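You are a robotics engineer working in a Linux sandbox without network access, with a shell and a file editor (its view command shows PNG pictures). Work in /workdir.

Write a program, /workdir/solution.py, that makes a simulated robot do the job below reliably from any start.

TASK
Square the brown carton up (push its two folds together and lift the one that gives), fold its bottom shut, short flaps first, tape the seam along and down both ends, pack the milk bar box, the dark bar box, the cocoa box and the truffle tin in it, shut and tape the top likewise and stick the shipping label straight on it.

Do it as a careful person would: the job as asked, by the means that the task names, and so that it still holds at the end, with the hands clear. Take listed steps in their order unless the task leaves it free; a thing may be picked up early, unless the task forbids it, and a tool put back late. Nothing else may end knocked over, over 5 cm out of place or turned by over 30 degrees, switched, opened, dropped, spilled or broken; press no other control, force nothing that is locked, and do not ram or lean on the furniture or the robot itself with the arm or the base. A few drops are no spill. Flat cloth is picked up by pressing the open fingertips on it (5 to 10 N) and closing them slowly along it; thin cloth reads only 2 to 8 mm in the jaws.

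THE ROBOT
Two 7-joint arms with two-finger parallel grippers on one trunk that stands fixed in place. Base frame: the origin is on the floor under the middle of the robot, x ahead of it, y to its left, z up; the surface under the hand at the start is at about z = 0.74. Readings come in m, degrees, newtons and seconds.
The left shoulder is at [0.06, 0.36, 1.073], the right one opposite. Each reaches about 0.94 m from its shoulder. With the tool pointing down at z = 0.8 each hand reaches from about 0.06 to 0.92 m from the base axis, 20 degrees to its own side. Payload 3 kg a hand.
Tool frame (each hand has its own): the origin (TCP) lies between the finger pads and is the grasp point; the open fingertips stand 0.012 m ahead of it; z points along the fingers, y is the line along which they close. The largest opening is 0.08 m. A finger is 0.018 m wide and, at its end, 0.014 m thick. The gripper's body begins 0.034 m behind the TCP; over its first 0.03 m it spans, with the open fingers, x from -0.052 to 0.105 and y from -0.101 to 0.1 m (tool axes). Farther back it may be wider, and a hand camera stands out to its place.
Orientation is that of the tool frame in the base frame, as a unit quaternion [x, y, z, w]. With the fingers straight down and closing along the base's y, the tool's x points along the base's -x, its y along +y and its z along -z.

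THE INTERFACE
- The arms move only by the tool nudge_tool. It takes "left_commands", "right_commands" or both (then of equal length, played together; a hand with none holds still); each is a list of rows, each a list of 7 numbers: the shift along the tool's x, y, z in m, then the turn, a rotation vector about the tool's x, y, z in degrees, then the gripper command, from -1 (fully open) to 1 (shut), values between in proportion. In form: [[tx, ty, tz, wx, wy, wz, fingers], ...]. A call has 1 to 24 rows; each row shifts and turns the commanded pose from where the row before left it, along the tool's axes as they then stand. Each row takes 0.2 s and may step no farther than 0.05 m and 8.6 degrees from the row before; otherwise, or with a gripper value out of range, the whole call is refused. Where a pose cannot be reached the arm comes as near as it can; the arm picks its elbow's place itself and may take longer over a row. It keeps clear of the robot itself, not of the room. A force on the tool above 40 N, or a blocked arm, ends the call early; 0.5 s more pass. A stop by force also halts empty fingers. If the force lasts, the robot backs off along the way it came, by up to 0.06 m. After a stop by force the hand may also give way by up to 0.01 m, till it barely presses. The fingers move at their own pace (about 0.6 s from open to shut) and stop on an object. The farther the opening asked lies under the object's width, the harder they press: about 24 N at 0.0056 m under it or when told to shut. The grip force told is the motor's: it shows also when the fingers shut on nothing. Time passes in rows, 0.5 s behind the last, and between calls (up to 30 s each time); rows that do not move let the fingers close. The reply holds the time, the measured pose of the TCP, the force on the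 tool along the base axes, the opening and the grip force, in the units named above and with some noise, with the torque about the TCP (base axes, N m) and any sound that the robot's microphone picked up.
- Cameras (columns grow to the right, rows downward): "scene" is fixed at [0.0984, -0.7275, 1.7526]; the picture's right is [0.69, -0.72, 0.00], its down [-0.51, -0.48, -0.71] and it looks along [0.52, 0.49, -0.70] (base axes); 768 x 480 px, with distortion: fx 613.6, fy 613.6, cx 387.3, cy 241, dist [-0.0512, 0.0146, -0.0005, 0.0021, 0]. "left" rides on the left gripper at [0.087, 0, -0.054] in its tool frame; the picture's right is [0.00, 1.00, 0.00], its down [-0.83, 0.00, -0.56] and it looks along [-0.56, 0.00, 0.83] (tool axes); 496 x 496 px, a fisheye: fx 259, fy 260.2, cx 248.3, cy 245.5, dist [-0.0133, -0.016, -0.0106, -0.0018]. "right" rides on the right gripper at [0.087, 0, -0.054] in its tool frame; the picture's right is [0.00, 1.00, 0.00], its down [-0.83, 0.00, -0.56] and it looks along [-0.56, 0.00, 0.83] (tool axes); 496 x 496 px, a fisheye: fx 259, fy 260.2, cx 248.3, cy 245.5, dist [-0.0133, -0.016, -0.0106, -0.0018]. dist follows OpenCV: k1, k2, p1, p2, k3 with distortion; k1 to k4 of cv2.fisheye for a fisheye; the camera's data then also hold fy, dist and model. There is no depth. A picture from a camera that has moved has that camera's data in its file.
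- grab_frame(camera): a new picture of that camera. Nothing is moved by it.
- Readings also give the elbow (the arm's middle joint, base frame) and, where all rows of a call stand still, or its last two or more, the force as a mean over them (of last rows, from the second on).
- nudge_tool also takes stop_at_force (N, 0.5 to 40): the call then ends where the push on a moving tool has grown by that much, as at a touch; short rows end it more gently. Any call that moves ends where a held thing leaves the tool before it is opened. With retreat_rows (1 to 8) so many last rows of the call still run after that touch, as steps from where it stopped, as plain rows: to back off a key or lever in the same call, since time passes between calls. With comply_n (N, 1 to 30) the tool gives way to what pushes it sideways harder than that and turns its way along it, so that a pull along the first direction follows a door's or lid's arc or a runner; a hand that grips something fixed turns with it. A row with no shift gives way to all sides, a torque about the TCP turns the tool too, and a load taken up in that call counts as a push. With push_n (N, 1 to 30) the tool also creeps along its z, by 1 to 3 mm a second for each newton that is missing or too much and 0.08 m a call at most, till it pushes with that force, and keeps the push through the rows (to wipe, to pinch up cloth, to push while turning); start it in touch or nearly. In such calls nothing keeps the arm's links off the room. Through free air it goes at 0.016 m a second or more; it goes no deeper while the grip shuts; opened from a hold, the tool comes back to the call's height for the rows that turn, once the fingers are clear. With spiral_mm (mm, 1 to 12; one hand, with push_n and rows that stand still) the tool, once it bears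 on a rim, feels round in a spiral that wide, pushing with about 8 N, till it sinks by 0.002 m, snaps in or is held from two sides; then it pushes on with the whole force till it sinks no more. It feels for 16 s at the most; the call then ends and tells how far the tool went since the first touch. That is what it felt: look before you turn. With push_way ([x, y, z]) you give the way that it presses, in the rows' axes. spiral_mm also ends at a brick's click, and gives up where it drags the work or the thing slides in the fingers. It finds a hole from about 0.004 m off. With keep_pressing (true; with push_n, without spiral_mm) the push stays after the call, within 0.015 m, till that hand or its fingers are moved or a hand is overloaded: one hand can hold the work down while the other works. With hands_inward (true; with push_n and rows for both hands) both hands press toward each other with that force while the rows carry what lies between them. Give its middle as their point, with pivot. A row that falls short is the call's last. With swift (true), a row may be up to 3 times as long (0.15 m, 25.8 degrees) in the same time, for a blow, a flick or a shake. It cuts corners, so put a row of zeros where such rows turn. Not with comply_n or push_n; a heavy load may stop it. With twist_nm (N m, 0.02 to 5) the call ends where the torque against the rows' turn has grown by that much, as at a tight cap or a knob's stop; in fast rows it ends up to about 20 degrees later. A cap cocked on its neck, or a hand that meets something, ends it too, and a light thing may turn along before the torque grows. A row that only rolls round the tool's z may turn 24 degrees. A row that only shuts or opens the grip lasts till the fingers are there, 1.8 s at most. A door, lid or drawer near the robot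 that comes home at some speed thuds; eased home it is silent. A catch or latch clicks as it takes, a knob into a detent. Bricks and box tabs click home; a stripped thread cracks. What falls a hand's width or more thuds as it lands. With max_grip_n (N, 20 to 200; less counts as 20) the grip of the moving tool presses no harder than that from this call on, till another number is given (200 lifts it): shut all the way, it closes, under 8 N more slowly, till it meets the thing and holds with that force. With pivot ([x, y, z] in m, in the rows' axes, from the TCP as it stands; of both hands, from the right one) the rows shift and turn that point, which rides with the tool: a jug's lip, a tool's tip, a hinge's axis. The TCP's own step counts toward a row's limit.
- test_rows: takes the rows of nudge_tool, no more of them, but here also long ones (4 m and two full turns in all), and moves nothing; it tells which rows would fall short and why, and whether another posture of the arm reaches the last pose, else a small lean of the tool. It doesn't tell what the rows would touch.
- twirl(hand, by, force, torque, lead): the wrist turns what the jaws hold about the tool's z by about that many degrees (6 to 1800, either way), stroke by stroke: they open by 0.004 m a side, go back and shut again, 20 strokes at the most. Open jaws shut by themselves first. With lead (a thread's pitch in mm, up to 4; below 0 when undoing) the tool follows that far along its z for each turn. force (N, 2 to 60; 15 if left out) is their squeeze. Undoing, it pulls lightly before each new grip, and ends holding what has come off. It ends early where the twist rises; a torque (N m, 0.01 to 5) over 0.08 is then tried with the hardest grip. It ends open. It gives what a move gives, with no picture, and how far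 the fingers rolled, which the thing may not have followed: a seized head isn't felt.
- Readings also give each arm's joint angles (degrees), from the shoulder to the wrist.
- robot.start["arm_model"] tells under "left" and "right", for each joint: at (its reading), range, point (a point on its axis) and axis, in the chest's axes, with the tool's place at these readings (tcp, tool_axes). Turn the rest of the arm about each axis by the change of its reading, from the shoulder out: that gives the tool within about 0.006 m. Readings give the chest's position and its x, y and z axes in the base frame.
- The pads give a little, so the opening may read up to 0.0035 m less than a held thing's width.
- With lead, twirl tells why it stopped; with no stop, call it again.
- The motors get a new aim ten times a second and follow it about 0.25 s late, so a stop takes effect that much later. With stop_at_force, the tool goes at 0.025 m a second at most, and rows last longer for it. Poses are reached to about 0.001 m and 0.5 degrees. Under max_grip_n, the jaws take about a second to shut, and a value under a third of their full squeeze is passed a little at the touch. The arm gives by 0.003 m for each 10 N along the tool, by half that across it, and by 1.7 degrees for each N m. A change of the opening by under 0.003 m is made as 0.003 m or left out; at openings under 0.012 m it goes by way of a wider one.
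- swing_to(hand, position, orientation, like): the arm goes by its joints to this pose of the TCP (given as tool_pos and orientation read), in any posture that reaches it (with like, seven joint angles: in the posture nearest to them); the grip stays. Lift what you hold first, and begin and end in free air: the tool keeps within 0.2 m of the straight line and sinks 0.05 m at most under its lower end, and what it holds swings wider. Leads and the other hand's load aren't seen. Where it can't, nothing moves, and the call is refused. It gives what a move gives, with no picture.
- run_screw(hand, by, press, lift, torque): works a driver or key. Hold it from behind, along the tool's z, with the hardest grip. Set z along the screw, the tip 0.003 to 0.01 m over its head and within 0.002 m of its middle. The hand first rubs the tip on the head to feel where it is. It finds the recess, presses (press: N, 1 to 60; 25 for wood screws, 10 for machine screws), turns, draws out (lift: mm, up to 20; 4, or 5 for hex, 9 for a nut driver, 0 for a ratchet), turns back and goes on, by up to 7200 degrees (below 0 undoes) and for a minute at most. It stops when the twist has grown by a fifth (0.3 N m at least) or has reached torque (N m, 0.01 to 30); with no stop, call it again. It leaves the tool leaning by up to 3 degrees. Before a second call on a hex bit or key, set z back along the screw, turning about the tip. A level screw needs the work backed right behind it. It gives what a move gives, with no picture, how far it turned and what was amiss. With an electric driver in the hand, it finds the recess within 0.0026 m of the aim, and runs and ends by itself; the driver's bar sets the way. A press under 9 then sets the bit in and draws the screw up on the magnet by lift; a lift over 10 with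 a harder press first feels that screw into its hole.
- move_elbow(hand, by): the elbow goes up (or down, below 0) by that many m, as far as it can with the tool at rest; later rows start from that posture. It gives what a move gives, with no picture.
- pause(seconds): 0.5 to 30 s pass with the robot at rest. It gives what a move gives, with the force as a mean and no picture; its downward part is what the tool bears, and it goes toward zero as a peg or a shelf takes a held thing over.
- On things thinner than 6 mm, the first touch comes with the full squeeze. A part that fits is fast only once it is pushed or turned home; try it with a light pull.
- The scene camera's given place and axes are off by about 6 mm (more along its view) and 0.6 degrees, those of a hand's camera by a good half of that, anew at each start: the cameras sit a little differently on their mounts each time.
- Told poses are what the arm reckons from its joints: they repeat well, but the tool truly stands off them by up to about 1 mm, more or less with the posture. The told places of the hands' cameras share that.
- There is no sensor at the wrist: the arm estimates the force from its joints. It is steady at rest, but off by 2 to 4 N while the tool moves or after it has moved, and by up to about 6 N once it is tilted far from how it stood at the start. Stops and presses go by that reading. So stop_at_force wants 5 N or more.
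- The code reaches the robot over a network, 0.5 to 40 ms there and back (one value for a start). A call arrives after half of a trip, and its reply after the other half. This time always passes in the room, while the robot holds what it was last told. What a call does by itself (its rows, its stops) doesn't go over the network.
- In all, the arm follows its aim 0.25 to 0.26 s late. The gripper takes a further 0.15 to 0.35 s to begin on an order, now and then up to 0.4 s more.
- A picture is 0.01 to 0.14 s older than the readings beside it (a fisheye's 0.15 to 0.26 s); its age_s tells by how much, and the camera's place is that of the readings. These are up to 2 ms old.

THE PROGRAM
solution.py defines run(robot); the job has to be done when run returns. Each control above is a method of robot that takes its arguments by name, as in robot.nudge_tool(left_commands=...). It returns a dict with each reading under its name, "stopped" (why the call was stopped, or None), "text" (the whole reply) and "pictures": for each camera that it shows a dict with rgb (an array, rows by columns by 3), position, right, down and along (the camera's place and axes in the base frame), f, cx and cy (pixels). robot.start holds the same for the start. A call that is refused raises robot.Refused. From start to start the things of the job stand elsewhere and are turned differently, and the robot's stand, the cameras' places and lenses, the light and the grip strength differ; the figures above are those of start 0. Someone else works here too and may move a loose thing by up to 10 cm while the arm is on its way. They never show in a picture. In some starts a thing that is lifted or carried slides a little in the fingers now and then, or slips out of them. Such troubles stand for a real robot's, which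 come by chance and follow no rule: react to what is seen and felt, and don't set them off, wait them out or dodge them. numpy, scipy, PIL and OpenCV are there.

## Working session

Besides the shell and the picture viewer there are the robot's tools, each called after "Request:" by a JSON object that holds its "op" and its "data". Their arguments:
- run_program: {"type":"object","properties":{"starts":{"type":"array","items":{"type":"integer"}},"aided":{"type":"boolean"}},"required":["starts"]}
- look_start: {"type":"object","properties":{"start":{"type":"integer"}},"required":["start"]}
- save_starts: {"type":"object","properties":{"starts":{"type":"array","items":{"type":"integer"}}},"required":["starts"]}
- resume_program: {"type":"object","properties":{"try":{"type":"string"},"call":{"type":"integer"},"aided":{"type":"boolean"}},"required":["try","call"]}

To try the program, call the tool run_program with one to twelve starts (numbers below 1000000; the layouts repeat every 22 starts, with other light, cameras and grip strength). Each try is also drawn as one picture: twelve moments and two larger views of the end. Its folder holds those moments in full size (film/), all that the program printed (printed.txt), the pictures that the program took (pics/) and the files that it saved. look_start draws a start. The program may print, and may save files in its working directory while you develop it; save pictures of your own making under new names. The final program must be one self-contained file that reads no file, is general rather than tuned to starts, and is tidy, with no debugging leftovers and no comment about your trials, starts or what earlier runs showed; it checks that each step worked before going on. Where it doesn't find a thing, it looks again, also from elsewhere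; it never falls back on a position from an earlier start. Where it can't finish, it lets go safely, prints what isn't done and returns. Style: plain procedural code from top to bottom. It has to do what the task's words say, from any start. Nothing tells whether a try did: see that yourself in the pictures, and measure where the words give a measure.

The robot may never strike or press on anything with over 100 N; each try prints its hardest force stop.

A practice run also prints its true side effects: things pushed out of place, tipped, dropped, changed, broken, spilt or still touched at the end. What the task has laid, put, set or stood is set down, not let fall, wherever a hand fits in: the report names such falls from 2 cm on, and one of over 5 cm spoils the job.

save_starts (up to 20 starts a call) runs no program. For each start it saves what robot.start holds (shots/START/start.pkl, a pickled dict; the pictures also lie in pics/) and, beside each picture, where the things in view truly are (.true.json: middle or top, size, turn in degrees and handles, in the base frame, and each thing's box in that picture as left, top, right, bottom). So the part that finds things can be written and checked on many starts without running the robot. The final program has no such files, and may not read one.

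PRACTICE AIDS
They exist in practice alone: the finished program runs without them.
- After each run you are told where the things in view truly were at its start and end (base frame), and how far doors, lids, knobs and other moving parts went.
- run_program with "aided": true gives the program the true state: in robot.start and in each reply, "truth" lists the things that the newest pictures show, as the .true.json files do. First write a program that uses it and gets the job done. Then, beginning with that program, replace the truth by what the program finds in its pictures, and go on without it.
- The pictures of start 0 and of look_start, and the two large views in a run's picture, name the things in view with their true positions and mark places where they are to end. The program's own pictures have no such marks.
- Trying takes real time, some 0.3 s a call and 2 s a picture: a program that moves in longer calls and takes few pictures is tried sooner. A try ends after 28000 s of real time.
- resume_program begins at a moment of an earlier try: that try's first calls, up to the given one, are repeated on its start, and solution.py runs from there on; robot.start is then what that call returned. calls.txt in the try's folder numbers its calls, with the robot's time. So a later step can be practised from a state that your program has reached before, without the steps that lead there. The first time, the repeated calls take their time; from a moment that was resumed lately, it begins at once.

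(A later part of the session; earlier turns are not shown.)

```bash
cd /workdir; sed -n 620,880p src/job.py
```

```text
    travel('left', end_hold(0.15))
    go_one('left', end_hold(0.11))
    go_one('left', end_hold(0.052), step=0.008)
    S['jaws']['left'] = 0.03
    go_one('left', end_hold(0.052), end_hold(0.047), step=0.001)
    log('hold', dev('left'))  # DEV
    gun_off()  # DEV
    press = 0.006
    for i, (start, end) in enumerate(reversed(END_STRETCHES)):
        press = roll_on(i, -end, -start, 78, press, 0.024, 0.003)
    go_one('right', *[roller_pose(run, 78, -0.001) for run in span(-0.004, CORNER + 0.002, 0.003)], step=0.004)
    press = 0.001
    marks = CORNER + np.linspace(0, SEAM, 13)
    for i, (start, end) in enumerate(zip(marks, marks[1:])):
        press = roll_on(3 + i, start + 0.005, end - 0.005, 70, press, 0.0115, 0.0015)
        if i == 3:
            go_one('left', end_hold(0.075), step=0.01)
            S['jaws']['left'] = 0.06
            go_one('left', shifted(end_hold(0.08), 0.1 * frame[1][:, 1]), side_hold(0.08, 0.09), side_hold(0.06))
            go_one('left', side_hold(0.043), step=0.004)
            log('side hold', dev('left'))  # DEV
    edge = CORNER + SEAM
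    go_one('right', *[roller_pose(edge - 0.004, slope, -0.002) for slope in span(70, 6, 4)])
    go_one('right', *[roller_pose(run, 6, -0.002) for run in span(edge, edge + CORNER + 0.003, 0.003)])
    press = 0.002
    for i, (start, end) in enumerate(edge + CORNER + END_STRETCHES):
        press = roll_on(15 + i, start, end, 6, press, 0.016, 0.002)
    gun_off()  # DEV
    S['heard'] = ''
    end -= 0.004
    go_one('right', *[roller_pose(end, slope, 0.003) for slope in span(6, 30, 4)])
    for slope in span(34, 58, 4):
        go_one('right', roller_pose(end, slope, 0.003), turn=4)
        if 'snap' in S['heard']:
            break
    log('cut', slope, S['heard'], ' '.join(S.pop('rolls')))  # DEV
    away = roller_pose(end, slope, -0.02)
    go_one('right', away, shifted(away, 0.08 * Z), step=0.02)
    go_one('left', side_hold(0.07), step=0.01)
    stand_by('left')
    go_one('right', shifted(roller_pose(edge, 70, -0.06), frame[1] @ vec(0.05, -0.2, 0)), upended)


def tape_seam():
    rest = S['gun_home'] if S['box']['floored'] else gun_parking()
    if S['bare'] or not gun_lies_at(rest, 0.03, 20):
        take_gun()
        if S['bare']:
            run_tape()
        lay_gun(rest)
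    look_at_carton(flaps=vec(90, 90, 90, 90))
    S['bare'] = S['bare'] & {0, 1, 2} | bare_stretches(picture('left'))
    expect(not S['bare'], 'the tape does not hold all along')


# ---------------------------------------------------------------- turning the carton over

def turn_over():
    """Clamp the long walls between both hands' fingertips and roll the carton onto its taped bottom."""
    start = S['box']['place']

    def clamp(angle, press=0.004, lift=0.02, tilt=None):
        place = start + (TURNED_PLACE - start) * angle / 180
        height = 0.1136 * sin(angle) + max(0.126 * cos(angle), -0.053 * cos(angle)) + lift
        frame = on(upright(place, TABLE + height), (np.zeros(3), rot(Y, angle)))
        tilt = np.interp(angle, [20, 160], [10, -10]) if tilt is None else tilt
        pair = []
        for side in (1, -1):
            z, x = -side * cos(tilt) * Y - sin(tilt) * Z, side * sin(tilt) * Y - cos(tilt) * Z
            edge = 0.009 * np.sign(tilt)
            tip = vec(0, side * (0.0785 - press), edge - 0.008) + edge * x
            pair.append(on(frame, (tip - 0.012 * z, axes(z, np.cross(z, x)))))
        return pair

    if S['box']['floored']:
        return
    wide = clamp(0, -0.03, 0)
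    S['jaws'].update(left=0.08, right=0.08)
    for hand, pose, like in zip(HANDS, wide, ((18, 60, 13, 66, 61, 68, -119), (-9, 22, 2, 128, 89, 61, -147))):
        travel(hand, shifted(backed(pose, 0.02), 0.2 * Z), like=like)
    go_both(wide)
    go_both(clamp(0, lift=0), step=0.004)
    log('clamp', dev('left'), dev('right'))  # DEV
    go_both(clamp(0), step=0.005)
    go_both(*[clamp(angle) for angle in span(0, 180, 4.5)])
    go_both(*[clamp(180, tilt=tilt) for tilt in span(-10, -25, 2)])
    go_both(clamp(180, lift=0.001, tilt=-25), step=0.004)
    go_both(clamp(180, -0.02, 0.001, -25), step=0.005)
    go_both([backed(S['aim'][hand], 0.04) for hand in HANDS])
    S['ceiling'] = 0.2
    look_at_carton(place=TURNED_PLACE, floored=True, flaps=vec(0, 0, 0, 0))
    if near(S['box']['place'], start, 0.015, 5):
        S['box'].update(floored=False, flaps=vec(90, 90, 90, 90))
        raise Trouble('the carton has not come along')


def open_top():
    """Bring the carton to where the left hand can fill it and bend its top flaps outward."""
    def pair(angle, out=0.0):
        return [flap_push(side, angle, lean, 0.055, out, -1) for side, lean in ((-X, 22), (X, 0))]

    pinch_long_flaps()
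    slide_by_flaps(PACK_PLACE, S['box']['a'])
    splay_long_flaps(vec(62, 80))
    look_at_carton()
    approach(pair(0, 0.012), 0.05)
    go_both(pair(0, 0.012), step=0.02)
    go_both(*[pair(angle) for angle in span(0, -90, 6)])
    go_both(*[pair(angle) for angle in span(-90, -30, 10)])
    look_at_carton(flaps=np.r_[-44, -44, S['box']['flaps'][2:]])
    expect(S['box']['flaps'].max() < -18, 'a top flap is in the way')


# ---------------------------------------------------------------- the goods

GOOD_TINTS = {'milk bar box': 'green', 'dark bar box': 'blue', 'cocoa box': 'orange', 'truffle tin': 'red'}
GOODS = tuple(GOOD_TINTS)
# How each is packed: the grasp's pitch, place and depth, then its place, droop and roll in the carton.
PACKING = {'milk bar box': (29, -0.47, 0.002, vec(0.061, -0.016, 0.0072), 13, 18),
           'dark bar box': (29, -0.47, 0.002, vec(-0.061, -0.016, 0.0072), 13, -18),
           'cocoa box': (34, -0.69, 0.002, vec(0, -0.011, 0.0036), 24, 0),
           'truffle tin': (20, 0.0, 0.006, vec(0, -0.007, 0.0036), 0, 0)}


def half_size(name):
    return vec(0.0285, 0.0285, 0.0185) if 'tin' in name else vec(0.045, 0.026, 0.018)


def width(name):
    return 2 * S['halves'][name][1]


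def good_frame(name, place):
    """The frame amid a good's underside. If it is propped on something, its place goes on with its rise, pitch and roll."""
    up, pitch, roll = np.r_[place[3:], 0, 0, 0][:3]
    R, half = rot(Y, pitch) @ rot(X, roll), S['halves'][name][2]
    return on(upright(place, TABLE + half + up), (-half * R[:, 2], R))


def block(low, high, pitch=0.012):
    """Points all over the faces of a block."""
    grid = np.stack(np.meshgrid(*[span(a, b, pitch) for a, b in zip(low, high)]), -1).reshape(-1, 3)
    return grid[((grid == low) | (grid == high)).any(1)]


def hand_points(opening):
    parts = [block((-0.02, -0.101, -0.1), (0.02, 0.101, -0.034), 0.02), block((-0.052, -0.016, -0.078), (-0.028, 0.016, -0.042)),
             block((0.069, -0.013, -0.082), (0.105, 0.013, -0.048)), block((-0.045, -0.045, -0.2), (0.045, 0.045, -0.107), 0.03)]
    for z in span(-0.034, 0.012, 0.008):
        out = opening / 2 + np.interp(z, [-0.02, -0.006, 0.012], [0.026, 0.017, 0.014])
        parts.append([(x, side * y, z) for x in (-0.01, 0.01) for y in (opening / 2, out) for side in (1, -1)])
    return np.vstack(parts)


def clearance(points, solids):
    """The least distance of the points from the solids, each a frame with half sizes."""
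    least = 1.0
    for (p, R), half in solids:
        over = np.abs((points - p) @ R) - half
        least = min(least, (np.linalg.norm(np.maximum(over, 0), axis=1) + np.minimum(over.max(1), 0)).min())
    return least


def solids_near(name, goods, carton):
    """What the hand has to keep clear of at a good: the other goods, the feeder and the open carton."""
    solids = [(backed(good_frame(other, place), -S['halves'][other][2]), S['halves'][other]) for other, place in goods.items() if other != name]
    label = upright(S['label'])
    solids += [(shifted(label, label[1] @ vec(0.026, 0, 0.0375)), vec(0.06, 0.06, 0.0375)),
               (shifted(label, 0.07 * Z), vec(0.06, 0.04, 0.008))]
    if carton is not None:
        frame = upright(carton)
        solids += [(shifted(frame, 0.053 * Z), vec(0.114, 0.079, 0.053)),
                   (shifted(frame, 0.138 * Z), vec(0.112, 0.116, 0.034)), (shifted(frame, 0.13 * Z), vec(0.168, 0.076, 0.03))]
    return solids


def grasp_on(name, pitch, along, depth, roll=0, yaw=0):
    """Jaws across a good, at a share of the way from its middle to its end and this deep under its top."""
    half = S['halves'][name]
    pose = vec(along * half[0], 0, 2 * half[2] - depth), rot(X, roll) @ rot(Y, -pitch) @ np.diag([1.0, -1, -1])
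    return on((np.zeros(3), rot(Z, yaw)), pose)


def grasp_yaws(name):
    return range(0, 360, 20 if 'tin' in name else 180)


def packing_grasps(name):
    return [grasp_on(name, *PACKING[name][:3], yaw=yaw) for yaw in grasp_yaws(name)]


def moving_grasps(name):
    return [grasp_on(name, pitch, along, depth, roll, yaw) for depth, roll in ((0.009, 0), (0.002, 0), (0.002, 9), (0.002, -9))
            for pitch in (0, 25) for along in ((0,) if 'tin' in name else (0, -0.45, 0.45)) for yaw in grasp_yaws(name)]


def grasp_room(name, pose, solids):
    points = placed(pose, hand_points(width(name) + 0.016))
    return clearance(np.vstack([points, points + 0.04 * Z, points + 0.09 * Z]), solids)


def best_grasp(name, place, grasps, solids, margin=0.0):
    """The grasp with the most room and the least twist of the wrist that the left arm reaches, or None."""
    poses = [on(good_frame(name, place), grasp) for grasp in grasps]
    rooms = [min(grasp_room(name, pose, solids), 0.012) for pose in poses]
    for i in sorted(range(len(grasps)), key=lambda i: (-rooms[i], abs(natural('left', poses[i])[6] + 30) // 50)):
        if rooms[i] > 0.003 + margin and all(posture('left', shifted(poses[i], up * Z), 1 + 30 * margin) is not None for up in (0, 0.22)):
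            return grasps[i]
    return None


def outline(name, place):
    half = S['halves'][name]
    return placed(upright(place), block((-half[0], -half[1], 0.017), (half[0], half[1], 0.019)))


def lies_well(name, goods, margin=0.0):
    """Is this good flat on the table, out of the way of the work on the carton, and can it be taken for packing?"""
    return (len(goods[name]) == 3 and outline(name, goods[name])[:, 1].min() > 2 * margin
            and best_grasp(name, goods[name], packing_grasps(name), solids_near(name, goods, PACK_PLACE), margin) is not None)


def obstacles(name, carton):
    """What a good has to keep clear of: the carton, flat while its place is None, and all that the hand has to."""
    flat = [(on(upright(S['lying'][0]), (vec(0, -0.075, 0.018), np.eye(3))), vec(0.127, 0.185, 0.02))] if carton is None else []
    return solids_near(name, S['goods'], carton) + flat


def fits(name, place, solids, gap):
    points, (front, left) = outline(name, place), S['edges']
    return points[:, 0].min() > front + 0.01 and points[:, 1].max() < left - 0.01 and clearance(points, solids) > gap


def free_place(name, grasp, carton):
    """The nearest place where this good, held by this grasp, can be set down and lies well."""
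    goods, (front, left) = S['goods'], S['edges']
    solids = obstacles(name, carton)
    others = [other for other in goods if other != name and lies_well(other, goods)]
    places = [vec(x, y, goods[name][2] + yaw) for x in span(front + 0.04, 0.86, 0.025) for y in span(0.06, left - 0.04, 0.025)
              for yaw in range(-150, 181, 30)]
    for place in sorted(places, key=lambda p: np.linalg.norm(p[:2] - goods[name][:2]) + 4e-4 * abs(p[2] - goods[name][2])):
        after = {**goods, name: place}
        if (fits(name, place, solids, 0.02) and grasp_room(name, on(upright(place), grasp), solids) > 0.005
                and lies_well(name, after, 0.007) and best_grasp(name, place, [grasp], solids) is not None
                and all(lies_well(other, after) for other in others)):
            return place
    return None


def slide_out(name, carton):
    """Drag a good that the jaws cannot get round, under the fingertips, to where they can."""
    start, solids = S['goods'][name][:3], obstacles(name, carton)
    gap = min(0.006, clearance(outline(name, start), solids) - 0.001)
    points = hand_points(0.02)
    presses = [grasp_on(name, 0, 0, -0.012 - S['goods'][name][3:4].sum(), yaw=yaw) for yaw in (90, 270)]
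    for far in span(0.03, 0.12, 0.015):
        for bearing in range(0, 360, 20):
            way = [start + k * vec(cos(bearing), sin(bearing), 0) for k in span(0, far, 0.015)]
            if not all(fits(name, place, solids, gap) for place in way[1:]):
                continue
            if grasp_room_at_best(name, way[-1], solids) < 0.01:
```

```bash
cd /workdir; cat src/core.py
```

```text
"""Erect a flat carton, tape its bottom, pack four goods, tape its top and label it."""
import math
import re

import cv2
import numpy as np
from scipy.ndimage import map_coordinates
from scipy.optimize import least_squares
from scipy.spatial.transform import Rotation

X, Y, Z = np.eye(3)
HANDS = ('left', 'right')
TABLE = 0.74
S = {}  # what is known of the robot and of the things on the table


class Trouble(Exception):
    """A step did not go as planned."""


def expect(condition, complaint):
    if not condition:
        raise Trouble(complaint)


# ---------------------------------------------------------------- poses: (place, axes)

def vec(*a):
    return np.array(a, float)


def unit(v):
    return v / np.linalg.norm(v, axis=-1, keepdims=True)


def sin(deg):
    return math.sin(math.radians(deg))


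def cos(deg):
    return math.cos(math.radians(deg))


def rot(axis, deg):
    K = np.array([[0, -axis[2], axis[1]], [axis[2], 0, -axis[0]], [-axis[1], axis[0], 0]])
    return np.eye(3) + sin(deg) * K + (1 - cos(deg)) * K @ K


def turn_between(A, B):
    """Rotation vector in degrees, in A's axes, that turns A into B."""
    return np.degrees(Rotation.from_matrix(A.T @ B).as_rotvec())


def axes(z, y):
    z = unit(z)
    y = unit(y - z * (y @ z))
    return np.column_stack([np.cross(y, z), y, z])


def on(frame, pose):
    return frame[0] + frame[1] @ pose[0], frame[1] @ pose[1]


def shifted(pose, by):
    return pose[0] + by, pose[1]


def backed(pose, by):
    return shifted(pose, -by * pose[1][:, 2])


def at_height(pose, z):
    return vec(pose[0][0], pose[0][1], z), pose[1]


def upright(place, z=TABLE):
    """The frame of a thing at place = (x, y, yaw)."""
    return vec(place[0], place[1], z), rot(Z, place[2])


def blend(a, b, k):
    turn = Rotation.from_rotvec(np.radians(turn_between(a[1], b[1])) * k).as_matrix()
    return a[0] + (b[0] - a[0]) * k, a[1] @ turn


def span(a, b, step):
    return np.linspace(a, b, math.ceil(abs(b - a) / step) + 1)


# ---------------------------------------------------------------- the arms' kinematics

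def forward(hand, q):
    """The tool's pose, and the joints' points and axes, at the joint angles q."""
    model = S['model'][hand]
    R, t, points, lines = np.eye(3), S['chest'], [], []
    for angle, point, axis in zip(q - model['at'], model['point'], unit(model['axis'])):
        points.append(R @ point + t)
        lines.append(R @ axis)
        turn = rot(axis, angle)
        t, R = t + R @ (point - turn @ point), R @ turn
    return (R @ model['tcp'] + t, R @ model['tool_axes'].T), np.array(points), np.array(lines)


def solve(hand, pose, seed, spare=1.0):
    """Joint angles near the seed that reach the pose with room to spare, or None."""
    low, high = S['model'][hand]['range'].T + spare * np.array([(5, 5, 5, 26, 5, 5, 28), (-5, -5, -5, -6, -5, -5, -22)])
    q = np.clip(seed, low, high)
    for _ in range(40):
        (p, R), points, lines = forward(hand, q)
        miss = np.r_[pose[0] - p, 0.3 * Rotation.from_matrix(pose[1] @ R.T).as_rotvec()]
        if np.linalg.norm(miss) < 5e-4:
            return q
        J = np.vstack([np.cross(lines, p - points).T, 0.3 * lines.T])
        for _ in range(2):
            dq = np.degrees(J.T @ np.linalg.solve(J @ J.T + 2e-4 * np.eye(6), miss))
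            J = J * ~((dq < 0) & (q <= low) | (dq > 0) & (q >= high))
        q = np.clip(q + dq * min(1, 20 / (np.abs(dq).max() + 1e-9)), low, high)
    return None


def natural(hand, pose):
    """A first guess at the joint angles for a hand that points roughly down."""
    mirror = 1 if hand == 'left' else -1
    reach = pose[0] - S['chest'] - S['model'][hand]['point'][0]
    bearing = mirror * math.degrees(math.atan2(reach[1], reach[0]))
    roll = mirror * math.degrees(math.atan2(-pose[1][1, 0], -pose[1][0, 0])) - bearing
    return vec(-bearing, 30, 0, 100, 0, 55, (roll + 225) % 360 - 225)


def posture(hand, pose, spare=1.0):
    return solve(hand, pose, natural(hand, pose), spare)


# ---------------------------------------------------------------- moving

def call(name, **arguments):
    """Use one of the robot's controls and note what it tells."""
    try:
        reply = getattr(S['robot'], name)(**arguments)
    except S['robot'].Refused as refusal:
        raise Trouble('%s was refused: %s' % (name, refusal))
    note(reply)
    return reply


def note(reply):
    S['heard'] += ' '.join(re.findall(r'heard:.*', reply['text']))
    if 'left_tool_pos' in reply:
        S['reply'] = reply
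        for hand in HANDS:
            S['at'][hand] = vec(*reply[hand + '_tool_pos']), Rotation.from_quat(reply[hand + '_orientation']).as_matrix()
    log_reply(reply)  # DEV


def reading(hand, name):
    return np.array(S['reply']['%s_%s' % (hand, name)])


def go(left=None, right=None, step=0.045, turn=8.0, touch=None):
    """Lead the hands through their lists of poses, in step with each other.

    With touch (N) the move ends at such a contact; the result tells whether it ran to its end."""
    ways = {hand: [S['aim'][hand]] + list(way) for hand, way in zip(HANDS, (left, right)) if way}
    stations = []
    for leg in zip(*[zip(way, way[1:]) for way in ways.values()]):
        count = max(max(np.linalg.norm(b[0] - a[0]) / step, np.linalg.norm(turn_between(a[1], b[1])) / turn) for a, b in leg)
        count = max(1, math.ceil(count - 1e-6))
        stations += [{hand: blend(a, b, (i + 1) / count) for hand, (a, b) in zip(ways, leg)} for i in range(count)]
    while stations:
        rows = {}
        for hand in ways:
            poses = [S['aim'][hand]] + [station[hand] for station in stations[:24]]
            jaws = float(np.clip(1 - S['jaws'][hand] / 0.04, -1, 1))
            rows[hand + '_commands'] = [[*map(float, a[1].T @ (b[0] - a[0])), *map(float, turn_between(a[1], b[1])), jaws]
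                                        for a, b in zip(poses, poses[1:])]
        reply = call('nudge_tool', **rows, **({'stop_at_force': touch} if touch else {}))
        short = re.search(r'out of reach.*?row (\d+)', reply['text'])
        if not reply['stopped'] and not short:
            S['aim'].update(stations[:24][-1])
            stations = stations[24:]
            continue
        S['aim'].update({hand: S['at'][hand] for hand in ways})
        if reply['stopped']:
            expect(touch and 'as was asked' in reply['stopped'], 'a move was stopped: %s' % reply['stopped'])
            return False
        row = int(short.group(1))
        expect(all(np.linalg.norm(stations[row - 1][hand][0] - S['at'][hand][0]) < 0.012 for hand in ways), 'a pose is out of reach')
        rest = {hand: [station[hand] for station in stations[row:]] for hand in ways}
        return go(**rest, step=step, turn=turn, touch=touch) if stations[row:] else True
    return True


def go_one(hand, *way, **options):
    return go(**{hand: way}, **options)


def go_both(*pairs, **options):
    return go([pair[0] for pair in pairs], [pair[1] for pair in pairs], **options)


def set_jaws(**openings):
    """Open or shut the named hands' jaws where they stand."""
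    S['jaws'].update(openings)
    go(**{hand: [S['aim'][hand]] * 4 for hand in openings})


def settle(hand):
    """In free air: make up for what the hand stands off the pose that it was led to."""
    pose, S['aim'][hand] = S['aim'][hand], S['at'][hand]
    if np.linalg.norm(pose[0] - S['at'][hand][0]) > 0.001 or np.linalg.norm(turn_between(pose[1], S['at'][hand][1])) > 0.4:
        go_one(hand, pose)


def route(hand, pose, like=None):
    """Poses on a straight way to this one that turn the way round that the wrist allows, and the joint angles at its end."""
    goal = posture(hand, pose, 0.4) if like is None else solve(hand, pose, vec(*like), 0.4)
    expect(goal is not None, 'the %s arm cannot reach a pose' % hand)
    q, p = reading(hand, 'joint angles'), S['aim'][hand][0]
    shares = np.linspace(0, 1, 2 + int(np.abs(goal - q).max() / 20))[1:-1]
    return [(p + (pose[0] - p) * k, forward(hand, q + (goal - q) * k)[0][1]) for k in shares] + [pose], goal


def travel(hand, pose, like=None):
    """Go through free air to a pose, and there into the posture planned for it."""
    way, goal = route(hand, pose, like)
    go_one(hand, *way)
    if np.abs(goal - reading(hand, 'joint angles')).max() > (25 if like else 50):
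        log('swing', hand, pose[0], reading(hand, 'joint angles').astype(int), goal.astype(int))  # DEV
        reply = call('swing_to', hand=hand, position=pose[0].tolist(), like=goal.tolist(),
                     orientation=Rotation.from_matrix(pose[1]).as_quat().tolist())
        S['aim'][hand] = S['at'][hand]
        expect(not reply['stopped'], 'a swing was stopped: %s' % reply['stopped'])
    S['aim'][hand] = S['at'][hand]


def camera_pose(target, bearing, tilt, distance):
    """The tool's pose that has its camera look at the target along a bearing, tilted up from straight down."""
    level = rot(Z, bearing)
    along = level @ vec(sin(tilt), 0, -cos(tilt))
    R = axes(along, level @ Y) @ axes(vec(-0.56, 0, 0.83), Y).T
    return target - along * distance - R @ vec(0.087, 0, -0.054), R
```

```bash
cd /workdir; cat src/vision.py
```

```text
# ---------------------------------------------------------------- pictures

# A colour's hue and its spread in degrees, its least saturation, and a mix of red, green and blue that shows its edges.
TINTS = {'board': (60, 28, 0.2, (1, 0, -1)), 'orange': (55, 22, 0.55, (1, 0, -1)), 'green': (116, 25, 0.45, (0, 1, -1)),
         'blue': (-95, 35, 0.25, (-0.5, -0.5, 1)), 'red': (0, 24, 0.45, (1, -0.5, -0.5))}


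def grid(*ranges):
    return np.stack(np.meshgrid(*ranges, indexing='ij'), -1).reshape(-1, len(ranges))


def placed(frame, points):
    return points @ frame[1].T + frame[0]


def brick(low, high):
    return grid(*zip(low, high))


def drum(x, y, radius, low, high):
    return np.array([(x + radius * cos(a), y + radius * sin(a), z) for a in range(0, 360, 18) for z in (low, high)])


def eye(view):
    """The camera's true pose: the told one, corrected for how it sits on its mount."""
    return on(view['pose'], S['mounts'][view['hand']])


def project(view, points):
    p, R = eye(view)
    d = (points - p) @ R
    radius = np.hypot(d[..., 0], d[..., 1]) + 1e-9
    angle = np.minimum(np.arctan2(radius, d[..., 2]), 1.3)
    scale = angle * np.polyval([*view['dist'][::-1], 1], angle ** 2) / radius
    return d[..., :2] * scale[..., None] * view['focus'] + view['centre']


def sample(image, pixels):
    return map_coordinates(image, [pixels[..., 1], pixels[..., 0]], order=1)


def rim(view, solid):
    """The corners, in order, that make up a convex solid's outline."""
    p = eye(view)[0]
    along = unit(solid.mean(0) - p)
    d = (solid - p) @ axes(along, np.cross(along, vec(0.3, 0.5, 0.81)))
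    return cv2.convexHull((1000 * d[:, :2] / np.maximum(d[:, 2:], 0.005)).astype(np.float32), returnPoints=False)[:, 0]


def paint(view, solids):
    image = np.zeros(view['rgb'].shape[:2], np.uint8)
    for solid in solids:
        loop = solid[rim(view, solid)]
        loop = loop[:, None] + (np.roll(loop, -1, 0) - loop)[:, None] * np.linspace(0, 0.8, 5)[:, None]
        cv2.fillPoly(image, [np.round(project(view, loop.reshape(-1, 3)) * 16).astype(np.int32)], 1, shift=4)
    return image.astype(np.float32)


def make_view(hand, shot, tool, opening):
    """A picture with its colours set against the table's grey and the hand's own parts masked."""
    rgb = shot['rgb'].astype(np.float32)
    view = {'hand': hand, 'rgb': rgb, 'focus': vec(shot['f'], shot['fy']), 'centre': vec(shot['cx'], shot['cy']), 'dist': shot['dist'],
            'pose': (vec(*shot['position']), np.column_stack([shot['right'], shot['down'], shot['along']])), 'tool': tool, 'tints': {}}
    own = [brick((-0.02, -0.101, -0.06), (0.02, 0.101, -0.033))]
    for side in (1, -1):
        inner = side * (opening / 2 - 0.001)
        own += [np.vstack([brick((-0.01, inner, -0.008), (0.01, inner + side * 0.016, 0.013)),
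                           brick((-0.011, inner + side * 0.008, -0.034), (0.011, inner + side * 0.028, -0.02))])]
    rows, columns = np.indices(rgb.shape[:2])
    lit = np.hypot(columns - shot['cx'], rows - shot['cy']) < 1.03 * shot['f']
    hidden = cv2.dilate(paint(view, [placed(tool, solid) for solid in own]), np.ones((5, 5)))
    view['free'] = (lit & (hidden == 0) & (np.cumsum(hidden, 0) < 60)).astype(np.float32)
    pixels = project(view, grid(span(0.6, 0.95, 0.01), span(-0.8, 0.25, 0.01), [TABLE]))
    table = np.column_stack([sample(rgb[..., i], pixels) for i in range(3)])[sample(view['free'], pixels) > 0.9] + 1
    chroma = -np.diff(np.log(table))
    if hand not in S['greys']:
        cast = np.zeros(2)
        for limit in (0.3, 0.12, 0.06):
            off = np.linalg.norm(chroma - cast, axis=1)
            plain = off <= max(limit, np.quantile(off, 0.1))
            cast = np.median(chroma[plain], 0)
        S['greys'][hand] = cast, np.median(table[plain, 1])
    cast, level = S['greys'][hand]
    level = np.median(np.r_[table[np.linalg.norm(chroma - cast, axis=1) < 0.06, 1], np.full(100, level)])
    view['rgb'] = rgb / (level * np.exp(vec(cast[0], 0, -cast[1]))).astype(np.float32)
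    return view


def picture(hand):
    call('pause', seconds=0.5)
    shot = call('grab_frame', camera=hand)['pictures'][hand]
    keep_shot(hand, shot)  # DEV
    return make_view(hand, shot, S['at'][hand], float(reading(hand, 'finger_gap')))


def tinted(view, tint):
    """Where a view has this colour, and a signal whose steepest fall marks the colour's edge."""
    if tint not in view['tints']:
        rgb = cv2.GaussianBlur(view['rgb'], (0, 0), 0.8)
        if tint == 'white':
            signal = cv2.morphologyEx(rgb.min(2), cv2.MORPH_CLOSE, np.ones((7, 7)))
            mask = signal > 1.3
        else:
            hue, spread, least, mix = TINTS[tint]
            a, b = np.moveaxis(-np.diff(np.log(rgb + 0.05)), 2, 0)
            mask = (np.hypot(a, b) > least) & (a * cos(hue) + b * sin(hue) > np.hypot(a, b) * cos(spread))
            signal = rgb @ np.float32(mix)
        view['tints'][tint] = mask * view['free'], signal
    return view['tints'][tint]


# ---------------------------------------------------------------- fitting shapes to pictures

def match_edges(view, tint, solids, reach):
    """Points on the solids' common outline, each with its normal and the colour's edge that lies on it, if any."""
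    ends, shares, first = [], [], 0
    corners = np.vstack(solids)
    pixels = project(view, corners)
    zoom = max(1, 0.35 / np.linalg.norm(corners.mean(0) - view['pose'][0]))
    for solid in solids:
        loop = first + rim(view, solid)
        for i, j in zip(loop, np.roll(loop, -1)):
            count = int(np.linalg.norm(pixels[i] - pixels[j]) / (4 * zoom) + 0.6)
            ends += [(i, j)] * count
            shares += [(k + 0.5) / count for k in range(count)]
        first += len(solid)
    mix = np.zeros((len(ends), len(corners)))
    ends, shares = np.array(ends, int).reshape(-1, 2), np.array(shares)
    mix[np.arange(len(ends))[:, None], ends] = np.column_stack([1 - shares, shares])
    at = project(view, mix @ corners)
    along = unit(project(view, mix @ corners + 0.01 * (corners[ends[:, 1]] - corners[ends[:, 0]])) - at + 1e-9)
    normal = zoom * np.column_stack([along[:, 1], -along[:, 0]])
    shown = (sample(paint(view, solids), at + 2.5 * normal) < 0.3) & (
        sample(view['free'], at[:, None] + vec(-3, 3)[:, None] * normal[:, None]).min(1) > 0.9)
    mix, at, normal = mix[shown], at[shown], normal[shown]
    steps = np.arange(-reach - 4, reach + 4.1, 0.5)
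    mask, signal = (sample(image, at[:, None] + steps[:, None] * normal[:, None]) for image in tinted(view, tint))
    fall = np.maximum(signal[:, :-4] - signal[:, 4:], 0)
    merit = fall[:, 6:-6] * (mask[:, 4:-12] + mask[:, 7:-9] > 0.8) * (mask[:, 16:] < 0.5) / (1 + (steps[8:-8] / reach) ** 2)
    window = merit.argmax(1)[:, None] + 6 + np.arange(-3, 4)
    weights = np.take_along_axis(fall, window, 1) ** 2 + 1e-9
    offset = (weights * steps[window + 2]).sum(1) / weights.sum(1)
    found = merit.max(1, initial=0) > 0.025
    return mix[found], normal[found] / zoom ** 2, (at + offset[:, None] * normal)[found], len(at)


def edge_misses(views, solids, matches):
    """How many pixels the outline lies off its edges, but for what a blurred lens adds all round."""
    corners = np.vstack(solids)
    misses = np.concatenate([((project(view, mix @ corners) - target) * normal).sum(1)
                             for view, (mix, normal, target, _) in zip(views, matches)])
    return misses - 0.7 * np.clip(misses, -2, 2).sum() / max(len(misses), 1)


def fit(views, tint, shape, start, slack, reaches=(10, 5, 3)):
    """Adjust a shape's parameters until its outline lies on the colour's edges; also returns the share that does."""
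    x = start
    for reach in reaches:
        matches = [match_edges(view, tint, shape(x), reach) for view in views]
        x = least_squares(lambda x: np.r_[edge_misses(views, shape(x), matches), (x - start) / slack], x, x_scale=slack,
                          f_scale=reach / 4, loss='soft_l1' if reach > 3 else 'cauchy', xtol=1e-5, ftol=1e-4).x
    return x, (np.abs(edge_misses(views, shape(x), matches)) < 1.5).sum() / max(12, sum(match[3] for match in matches))


def share(views, tint, points):
    """The share of the points, in their last axis, that show the colour."""
    seen = coloured = 0
    for view in views:
        pixels = project(view, points)
        seen = seen + sample(view['free'], pixels).sum(-1)
        coloured = coloured + sample(tinted(view, tint)[0], pixels).sum(-1)
    return coloured / np.maximum(seen, 0.3 * points.shape[-2])


def filled(views, tint, solid):
    """How much of a solid shows the colour, in the view that has most of it."""
    return max(sample(tinted(view, tint)[0], project(view, 0.7 * solid + 0.3 * solid.mean(0))).mean() for view in views)


def search(views, tint, solids, places):
    """Of the places (x, y, yaw), those where the solids best fill, and do not exceed, a patch of the colour."""
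    def scores(points, places):
        turn = np.exp(1j * np.radians(places[:, 2:])) * (points[:, 0] + 1j * points[:, 1])
        world = np.stack([turn.real + places[:, :1], turn.imag + places[:, 1:2], np.broadcast_to(points[:, 2], turn.shape)], -1)
        return share(views, tint, world)

    dice, corners = np.random.default_rng(0), np.vstack(solids)
    inner = np.array([dice.dirichlet(np.full(len(solid), 1.5 / len(solid))) @ solid for solid in solids * 60][:60])
    ways = np.array([vec(cos(a), sin(a), 0) for a in range(0, 3600, 137)])
    loop = corners[cv2.convexHull(np.float32(1000 * corners[:, :2]), returnPoints=False)[:, 0]]
    loop = np.vstack([loop + (np.roll(loop, 1, 0) - loop) * k for k in (0, 0.25, 0.5, 0.75)])
    outward = unit((loop - corners.mean(0)) * vec(1, 1, 0))
    outer = (loop + 0.022 * outward)[(ways @ outward.T).argmax(1)]
    for count in (8, 60):
        places = places[np.argsort(0.6 * scores(outer[:count], places) - scores(inner[:count], places))[:1500]]
    ranked, best = places, []
    while len(ranked) and len(best) < 4:
        best.append(ranked[0])
        ranked = ranked[(np.abs(ranked - ranked[0]) > (0.025, 0.025, 25)).any(1)]
    return best


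def locate(views, tint, shape, guess, places, rest=(), slack=()):
    """Fit a shape at its guessed place, else wherever its colour shows among the places.

    Its parameters are its place and then the rest, each of which may be off by about its slack.
    Returns them, or None if it is not seen, and the share of its outline that is."""
    slack = np.r_[0.02, 0.02, 12, slack]
    best = (None, 0) if guess is None else fit(views, tint, shape, np.r_[guess, rest], slack)
    if best[1] < 0.75:
        for place in search(views, tint, shape(np.r_[0, 0, 0, rest]), places):
            best = max(best, fit(views, tint, shape, np.r_[place, rest], slack, (10, 8, 5, 3)), key=lambda result: result[1])
            if best[1] > 0.75:
                break
    S['support'] = best[1]  # DEV
    return best if best[1] > 0.45 else (None, 0)


# ---------------------------------------------------------------- what the things look like

SIDES = (-X, X, Y, -Y)


def flap_solid(side, a, angle, end=1):
    """A flap of the carton, opened to the angle a, on the wall at that side and on its upper (1) or lower (-1) end."""
    cross = vec(cos(a), sin(a), 0)
    if side[0]:
        out = side[0] * vec(sin(a), -cos(a), 0)
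        root, half = side * 0.11 + 0.0018 * out + end * 0.047 * Z, 0.0735 * cross
    else:
        out = side
        root, half = side[1] * 0.075 * cross + 0.0018 * out + end * 0.051 * Z, 0.109 * X
    along, normal = end * cos(angle) * Z - sin(angle) * out, cos(angle) * out + end * sin(angle) * Z
    return root + brick((-1, 0, -0.0018), (1, 0.075, 0.0018)) @ np.array([half, along, normal])


def carton_solids(frame, a, upper, lower):
    """The walls as one solid, and the flaps at both ends."""
    cross, out = vec(cos(a), sin(a), 0), vec(sin(a), -cos(a), 0)
    walls = [u * 0.11 * X + v * 0.075 * cross + w * Z + 0.0036 * skin
             for u, v, w in grid((1, -1), (1, -1), (0.0515, -0.0515)) for skin in (v * Y, u * out)]
    flaps = [flap_solid(side, a, angle, end) for end, angles in ((1, upper), (-1, lower)) for side, angle in zip(SIDES, angles)]
    return [placed(frame, solid) for solid in [np.array(walls)] + flaps]


def lying_shape(x):
    return carton_solids(lying_frame(x[:3], x[3]), x[3], np.zeros(4), np.zeros(4))


def good_shape(name):
    half = S['halves'][name]
    solid = drum(0, 0, half[0], 0.008, half[2] - 0.001) if 'tin' in name else brick(-half, half)
    return lambda x: [placed(good_frame(name, x), solid + half[2] * Z)]


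def gun_handle():
    return np.vstack([brick((-0.153, -0.024, -0.014), (-0.025, -0.008, 0.014)), brick((-0.15, -0.027, -0.014), (-0.028, -0.005, 0.014)),
                      brick((-0.15, -0.024, -0.017), (-0.028, -0.008, 0.017))])


def gun_shape(lie):
    """Its red parts: the handle, and as much of the roll's hub as shows when it lies this way."""
    handle, hub = gun_handle(), drum(0.038, 0.01, 0.0345, 0.024 * cos(lie), 0.026 * cos(lie))
    short = np.minimum(handle, (-0.036, 1, 1))
    solids = {0: (handle, hub), 180: (short, np.maximum(hub[hub[:, 1] > 0.02], (-1, 0.022, -1)))}.get(lie, [handle])
    return lambda x: [placed(gun_frame(x, lie), solid) for solid in solids]


def label_shape(height):
    return lambda x: [placed(upright(x, height), brick((-0.057, -0.038, 0), (0.057, 0.038, 0.0002)))]


def box_shape(floored):
    return lambda x: carton_solids(upright(x, TABLE + centre_height(floored)), x[3], x[4:], np.full(4, 90 * floored))


# ---------------------------------------------------------------- finding the things

def find_pads(views):
    """The middles of the two black finger pads, which stay dark whatever lies behind them in the views."""
    brightest = cv2.GaussianBlur(np.max([view['rgb'].mean(2) for view in views], 0), (0, 0), 1)
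    _, _, sizes, middles = cv2.connectedComponentsWithStats((brightest < 0.75).astype(np.uint8))
    middles = middles[(sizes[:, 4] > 1000) & (sizes[:, 4] < 2100)]
    pads = placed(views[0]['tool'], np.array([(0, 0.0442, 0.003), (0, -0.0442, 0.003)]))
    return [(pad, middle) for pad in pads for middle in middles if np.linalg.norm(project(views[0], pad) - middle) < 30]


def calibrate(views, things):
    """Find how a camera sits on its mount, from its finger pads and from things (tint, shape, place) seen in its views."""
    def misses(x):
        S['mounts'][views[0]['hand']] = x[:3], Rotation.from_rotvec(x[3:6]).as_matrix()
        errors = [0.5 * (x - start) / slack] + [0.5 * (project(views[0], pad) - middle) for pad, middle in pads] * 50
        for (_, shape, _), place, matched in zip(things, x[6:].reshape(-1, 3), matches):
            errors.append(edge_misses(views, shape(place), matched))
        return np.concatenate(errors)

    pads, things = find_pads(views), [thing for thing in things if thing[2] is not None]
    x = start = np.concatenate([np.zeros(6)] + [place for _, _, place in things])
    slack = np.r_[0.0025, 0.0025, 0.003, 0.006, 0.006, 0.006, np.tile((0.02, 0.02, 12), len(things))]
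    for reach in (5, 3):
        matches = [[match_edges(view, tint, shape(place), reach) for view in views]
                   for (tint, shape, _), place in zip(things, x[6:].reshape(-1, 3))]
        x = least_squares(misses, x, x_scale=slack, loss='soft_l1', f_scale=0.7, ftol=1e-4).x
        misses(x)
    log('mount', views[0]['hand'], (x[:6] * [1e3, 1e3, 1e3, 57.3, 57.3, 57.3]).round(1), len(pads), len(things))  # DEV


def find_edges(views):
    """The table's near edge (x) and its left one (y): where other greys than its own begin."""
    def edge(steps, points):
        other = seen = 0
        for view in views:
            pixels = project(view, points)
            rgb, free = np.stack([sample(view['rgb'][..., i], pixels) for i in range(3)]), sample(view['free'], pixels)
            other = other + (free * (np.abs(rgb.mean(0) - 1.05) > 0.35) * (np.ptp(rgb, axis=0) < 0.25)).sum(1)
            seen = seen + free.sum(1)
        return steps[np.cumprod(other < 0.65 * seen)[1:].sum()]

    xs, ys = span(0.66, 0.45, 0.004), span(0.15, 0.55, 0.004)
    return (edge(xs, grid(xs, span(-0.1, 0.25, 0.01), [TABLE]).reshape(len(xs), -1, 3)),
            edge(ys, grid(span(0.6, 0.98, 0.01), ys, [TABLE]).reshape(-1, len(ys), 3).swapaxes(0, 1)))


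def places_in(xs, ys, yaws):
    return grid(span(*xs, 0.015), span(*ys, 0.015), yaws)


def find_lying(views, place, a):
    """The place of the carton that lies on a wall, and the angle to which it is opened."""
    x = locate(views, 'board', lying_shape, place, places_in((0.55, 0.92), (-0.42, 0.1), span(-60, 68, 8)), a, 6)[0]
    return None if x is None else (x[:3], x[3])


def likely_flaps(views, shape, x):
    """The flaps' angles that best explain the carton's colour in the views."""
    x, angles = x.copy(), span(-90, 90, 8)
    for i in range(4, 8):
        scores = -4 * np.abs(angles - x[i])
        trials = [shape(np.r_[x[:i], angle, x[i + 1:]]) for angle in angles]
        for view in views:
            gain = (2 * tinted(view, 'board')[0] - view['free']) * (1 - paint(view, trials[0][:i - 3] + trials[0][i - 2:]))
            scores = scores + [(gain * paint(view, [solids[i - 3]])).sum() for solids in trials]
        if abs(angles[scores.argmax()] - x[i]) > 10:
            x[i] = angles[scores.argmax()]
    return x[4:]


def find_box(views, box):
    """The standing carton's place, skew and flaps, from what they are expected to be."""
    shape, slack = box_shape(box['floored']), vec(3, 6, 6, 6, 6)
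    places = places_in((0.52, 0.88), (-0.4, 0.02), box['place'][2] + span(-60, 60, 10))
    x, best = np.r_[box['place'], box['a'], box['flaps']], 0
    for _ in range(3):
        found, support = locate(views, 'board', shape, x[:3], places, x[3:], slack)
        if support > best:
            x, best, box = found, support, dict(box, place=found[:3], a=found[3], flaps=found[4:])
        elif best:
            break
        flaps = likely_flaps(views, shape, x)
        if (flaps == x[4:]).all():
            break
        x = np.r_[x[:4], flaps]
    S['support'] = best  # DEV
    return box if best else None


def good_places(name):
    return places_in((0.52, 1.0), (-0.25, 0.48), [0] if 'tin' in name else range(0, 180, 15))


def find_good(views, name, guess=None):
    place, prop = (None, ()) if guess is None else (guess[:3], guess[3:])
    place = locate(views, GOOD_TINTS[name], lambda x: good_shape(name)(np.r_[x, prop]), place, good_places(name))[0]
    return None if place is None else np.r_[place, prop]


def find_fallen(views, name):
    """The place of a good that may have come down on any face, or be propped on something; notes how it lies."""
    def trial(order, up):
        S['halves'][name] = half_size(name)[list(order)]
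        prop = () if up is None else (up, 0, 0)
        place, support = locate(views, GOOD_TINTS[name], good_shape(name), None, good_places(name), prop, (0.01, 12, 12)[:len(prop)])
        log('fallen', order, up, place, 'q%.2f' % support)  # DEV
        return support - (0.05 + 0.002 * np.abs(place[4:]).max() if prop and support else 0), place, S['halves'][name]

    orders = [(0, 1, 2)] if 'tin' in name else [(0, 1, 2), (0, 2, 1), (1, 2, 0)]
    _, place, S['halves'][name] = max((trial(order, up) for order in orders for up in (None, 0.01, 0.036)), key=lambda result: result[0])
    return place


def find_gun(views, guess=None):
    """The gun's place and how it lies."""
    def handle(x):
        return [placed(upright(x, TABLE + 0.025), gun_handle() + vec(0.089, 0.016, 0))]

    def guesses():
        yield from [guess] if guess else []
        for middle in search(views, 'red', handle(np.zeros(3)), places_in((0.52, 1.04), (-0.95, 0.05), range(0, 180, 10))):
            middle = fit(views, 'red', handle, middle, slack)[0]
            for lie, turn in grid(list(GUN_LIES), (0, 180)):
                yaw = (middle[2] + turn + 180) % 360 - 180
                x, y, z = placed(gun_frame((0, 0, yaw), lie), vec(-0.092, -0.016, 0))
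                camera = eye(views[0])[0]
                spot = camera[:2] + (middle[:2] - camera[:2]) * (camera[2] - z) / (camera[2] - TABLE - 0.025)
                yield vec(spot[0] - x, spot[1] - y, yaw), lie

    slack, best = vec(0.02, 0.02, 12), (0.62, None)
    for place, lie in guesses():
        place, support = fit(views, 'red', gun_shape(lie), place, slack, (10, 8, 5, 3))
        fills = [filled(views, 'red', solid) for solid in gun_shape(lie)(place)]
        if lie % 180:
            fills.append(2.2 * filled(views, 'orange', placed(gun_frame(place, lie), drum(0.038, 0.01, 0.06, -0.02, 0.02))))
            support *= 0.85
        support *= min(0.8, *fills) / 0.8
        best = max(best, (support, (place, lie)), key=lambda result: result[0])
        S['support'] = best[0]  # DEV
        if support > 0.8:
            break
    return best[1]


def find_label(views, guess=None):
    return locate(views, 'white', label_shape(TABLE + 0.075), guess, places_in((0.74, 1.0), (-0.15, 0.35), range(-60, 61, 10)))[0]


def find_stuck_label(views, guess):
    places = places_in(guess[0] + vec(-0.09, 0.09), guess[1] + vec(-0.09, 0.09), range(-90, 90, 10))
    return locate(views, 'white', label_shape(TABLE + 0.105), guess, places)[0]


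def share_inside(view, name):
    """The share of the carton's inside that shows a good's colour."""
    points = grid(span(-0.1, 0.1, 0.005), span(-0.065, 0.065, 0.005), [0.0])
    return share([view], GOOD_TINTS[name], placed(box_frame(), points))


def bare_stretches(view):
    """The stretches of the seam and the near wall whose colour is no deeper than that of the board beside them."""
    def depth(across):
        pixels = project(view, placed(box_frame(), spots[:, None] + across[:, None] * Y))
        red, blue = (sample(view['rgb'][..., i], pixels).mean(1) + 0.05 for i in (0, 2))
        return np.log(red / blue)

    spots = np.array([(SEAM * (5.5 - i) / 12, 0, 0.0528) for i in range(12)] + [(-0.114, 0, 0.042 - 0.018 * i) for i in range(3)])
    return set(3 + np.flatnonzero(depth(span(-0.014, 0.014, 0.004)) - depth(span(0.036, 0.06, 0.004)) < 0.28))
```

```bash
cd /workdir; ls runs | tail -20; cat dev/gl.sh dev/lg.sh dev/sumry.sh; cat src/x9.py; dev/gl.sh 087_start48 200 70
```

```text
082_start31
082_start34
082_start36
082_start39
082_start40
083_start22
083_start23
083_start40
084_start22
084_start23
084_start25
084_start40
085_start22
086_start22
086_start23
086_start25
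087_start45
087_start47
087_start48
087_start51
#!/bin/bash
# gun events of a run
echo "--- $1"; grep -h "DROP\|tip \|gun grip\|gun (\|gun NOT\|poke\|TROUBLE\|hang \|placed\|inside" /workdir/runs/$1/log.txt | sed "s/{'.*//; s/expect:23 < //; s/< attempt.*attempt:[0-9]*//; s/a move was stopped.*: the/: the/; s/dp\[.*//" | grep -v "on purpose" | awk '{k=$0; sub(/^#[0-9]+ /,"",k); if(!(k in s)){print}; s[k]=1}' | cut -c1-${2:-150} | head -${3:-30}
#!/bin/bash
# lg.sh run_start a b
echo "--- $1"; awk -v a=$2 -v b=$3 '{n=substr($1,2)+0; if(n>=a&&n<=b) print}' /workdir/runs/$1/log.txt | grep -v "MOVED brown\|>> stopped" | sed "s/{'.*//; s/expect:23 < go:184 < //; s/a move was stopped.*: the/: the/" | cut -c1-${4:-200}
#!/bin/bash
# summary of a batch: sumry.sh 074
for d in $(ls -d /workdir/runs/$1_* | sort -t t -k3 -n); do echo "-- $(basename $d): $(grep '=== step' $d/log.txt | tail -1)"; grep -h "TROUBLE\|>>\|MOVED\|NOT SEEN\|missed" $d/log.txt | grep -v "heard: snap$\|MOVED brown\|lying NOT SEEN\|MOVED.*0\.7[69][1-58]\]\|>> stopped" | cut -c1-${2:-200} | head -${3:-8}; done


def in_turn(looks):
    return np.roll(looks, -(1 + int(S['chest'][2] * 1e4 + S['model']['left']['at'][0] * 10) % 2), 0)
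--- 087_start48
#25 gun (0.812 -0.495 7) e(-1.3 -1.7 0.5) q0.97 lie 0
#29 gun (0.811 -0.494 7) e(-1.5 -1.2 0.8) q0.95 lie 0
#53 gun (0.811 -0.494 7) e(-1.8 -1.2 0.7) q0.94 lie 0
#59 gun grip 
#69 gun (0.809 -0.630 0) e(-0.9 -0.6 0.5) q0.96 lie 0
#190 gun (0.809 -0.630 1) e(-1.4 -0.9 0.5) q0.95 lie 0
#199 TROUBLE go:184 < go_one:194 < run_tape:1347 < tape_seam:1401 < attempt:1883 : the held thing left the tool; the commanded pose is now the measured one
#215 gun NOT SEEN q0.62
#220 gun (0.865 -0.525 151) e(2.2 -3.0 -0.6) q0.78 lie 180
#220 poke [ 0.833 -0.511  0.797] 0 180
#224 TROUBLE go:184 < go_one:194 < pull_gun:1186 < take_gun:1276 < tape_seam:1399 < attempt:1883 : the force on the tool passed its limit at 40 N (the readings are from after the stop); the commanded 
#240 gun (0.869 -0.538 151) e(1.5 0.5 -1.2) q0.67 lie 180
#240 poke [ 0.838 -0.524  0.797] 0 180
#268 gun (0.875 -0.558 152) e(3.5 -2.7 -0.5) q0.76 lie 180
#268 poke [ 0.842 -0.544  0.797] 0 180
#277 gun (0.713 -0.578 152) e(2.0 -0.3 -1.3) q0.77 lie 180
#286 hang [ 0.856 -0.647  1.066] dir [ 0.431  0.189 -0.882] tilt 64 yaw 1.0 handle-tcp 46.8 age 0 
#287 TROUBLE go:184 < go_one:194 < right_gun:1255 < take_gun:1275 < tape_seam:1399 < attempt:1883 : the held thing left the tool; the commanded pose is now the measured one
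#302 gun (0.753 -0.645 6) e(2.2 -1.5 -0.8) q0.80 lie -90
#302 tip -20 0 0 1
#316 gun (0.686 -0.718 -13) e(0.9 0.3 0.4) q0.98 lie 0
#384 gun (0.812 -0.629 0) e(-1.5 -1.1 1.0) q0.97 lie 0
#463 placed milk bar box 0 1.5 
#468 inside milk bar box ['0.172', '0.000', '0.011', '0.000'] [0.672, -0.217, 0.765] 0
#493 placed dark bar box 0 0.2 
#498 inside dark bar box ['0.174', '0.107', '0.011', '0.000'] [0.585, -0.145, 0.765] 0
#524 placed cocoa box 0 -0.5 
#529 inside cocoa box ['0.159', '0.111', '0.189', '0.002'] [0.632, -0.182, 0.762] 0
#554 placed truffle tin 0 -0.2 
#559 inside truffle tin ['0.145', '0.114', '0.090', '0.117'] [0.636, -0.179, 0.798] 0
#620 gun (0.811 -0.629 -0) e(-1.7 -1.0 1.0) q0.98 lie 0
#695 gun (0.808 -0.493 7) e(-0.6 -0.1 0.4) q0.95 lie 0
#705 TROUBLE tape_seam:1405 < attempt:1883 the tape does not hold all along
#719 gun (0.808 -0.494 7) e(-1.4 -1.2 0.1) q0.94 lie 0
#719 poke [ 0.843 -0.493  0.797] 0 180
#729 gun (0.747 -0.576 6) e(-0.9 -1.7 0.2) q0.97 lie 0
#800 gun (0.810 -0.493 7) e(-1.0 -0.5 0.4) q0.96 lie 0
#824 gun (0.809 -0.494 7) e(-1.8 -1.1 0.2) q0.94 lie 0
#824 poke [ 0.844 -0.493  0.797] 0 180
#834 gun (0.748 -0.576 7) e(-1.1 -1.4 0.3) q0.96 lie 0
#901 gun (0.810 -0.493 7) e(-2.0 -1.3 0.3) q0.66 lie 0
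#926 gun (0.810 -0.493 7) e(-1.8 -1.5 0.2) q0.95 lie 0
#926 poke [ 0.845 -0.492  0.797] 0 180
#936 gun (0.745 -0.577 7) e(-1.7 -1.7 0.2) q0.96 lie 0
#1005 gun (0.808 -0.492 7) e(-2.5 -1.6 0.1) q0.63 lie 0
#1029 gun (0.808 -0.492 7) e(-1.9 -1.8 -0.0) q0.94 lie 0
#1029 poke [ 0.843 -0.491  0.797] 0 180
#1039 gun (0.746 -0.578 8) e(-1.6 -1.5 0.5) q0.94 lie 0
#1111 gun (0.809 -0.493 7) e(-0.7 -0.8 1.0) q0.93 lie 0
#1135 gun (0.809 -0.494 7) e(-1.1 -2.1 0.8) q0.94 lie 0
#1145 gun (0.743 -0.576 9) e(-1.6 -1.6 0.7) q0.97 lie 0
#1214 gun (0.811 -0.492 7) e(-0.4 -0.3 0.2) q0.95 lie 0
#1239 gun (0.810 -0.493 7) e(-0.9 -1.2 -0.0) q0.94 lie 0
#1249 gun (0.746 -0.577 7) e(-1.4 -1.8 0.0) q0.95 lie 0
#1324 gun (0.812 -0.493 7) e(-1.3 -0.5 0.3) q0.96 lie 0
#1348 gun (0.812 -0.493 7) e(-1.5 -1.0 0.2) q0.96 lie 0
#1348 poke [ 0.847 -0.492  0.797] 0 180
#1358 gun (0.747 -0.576 7) e(-1.5 -1.5 0.8) q0.95 lie 0
#1372 TROUBLE check_gun:1305 < run_tape:1352 < tape_seam:1401 < attempt:1883 the tape gun has slid in the jaws
```

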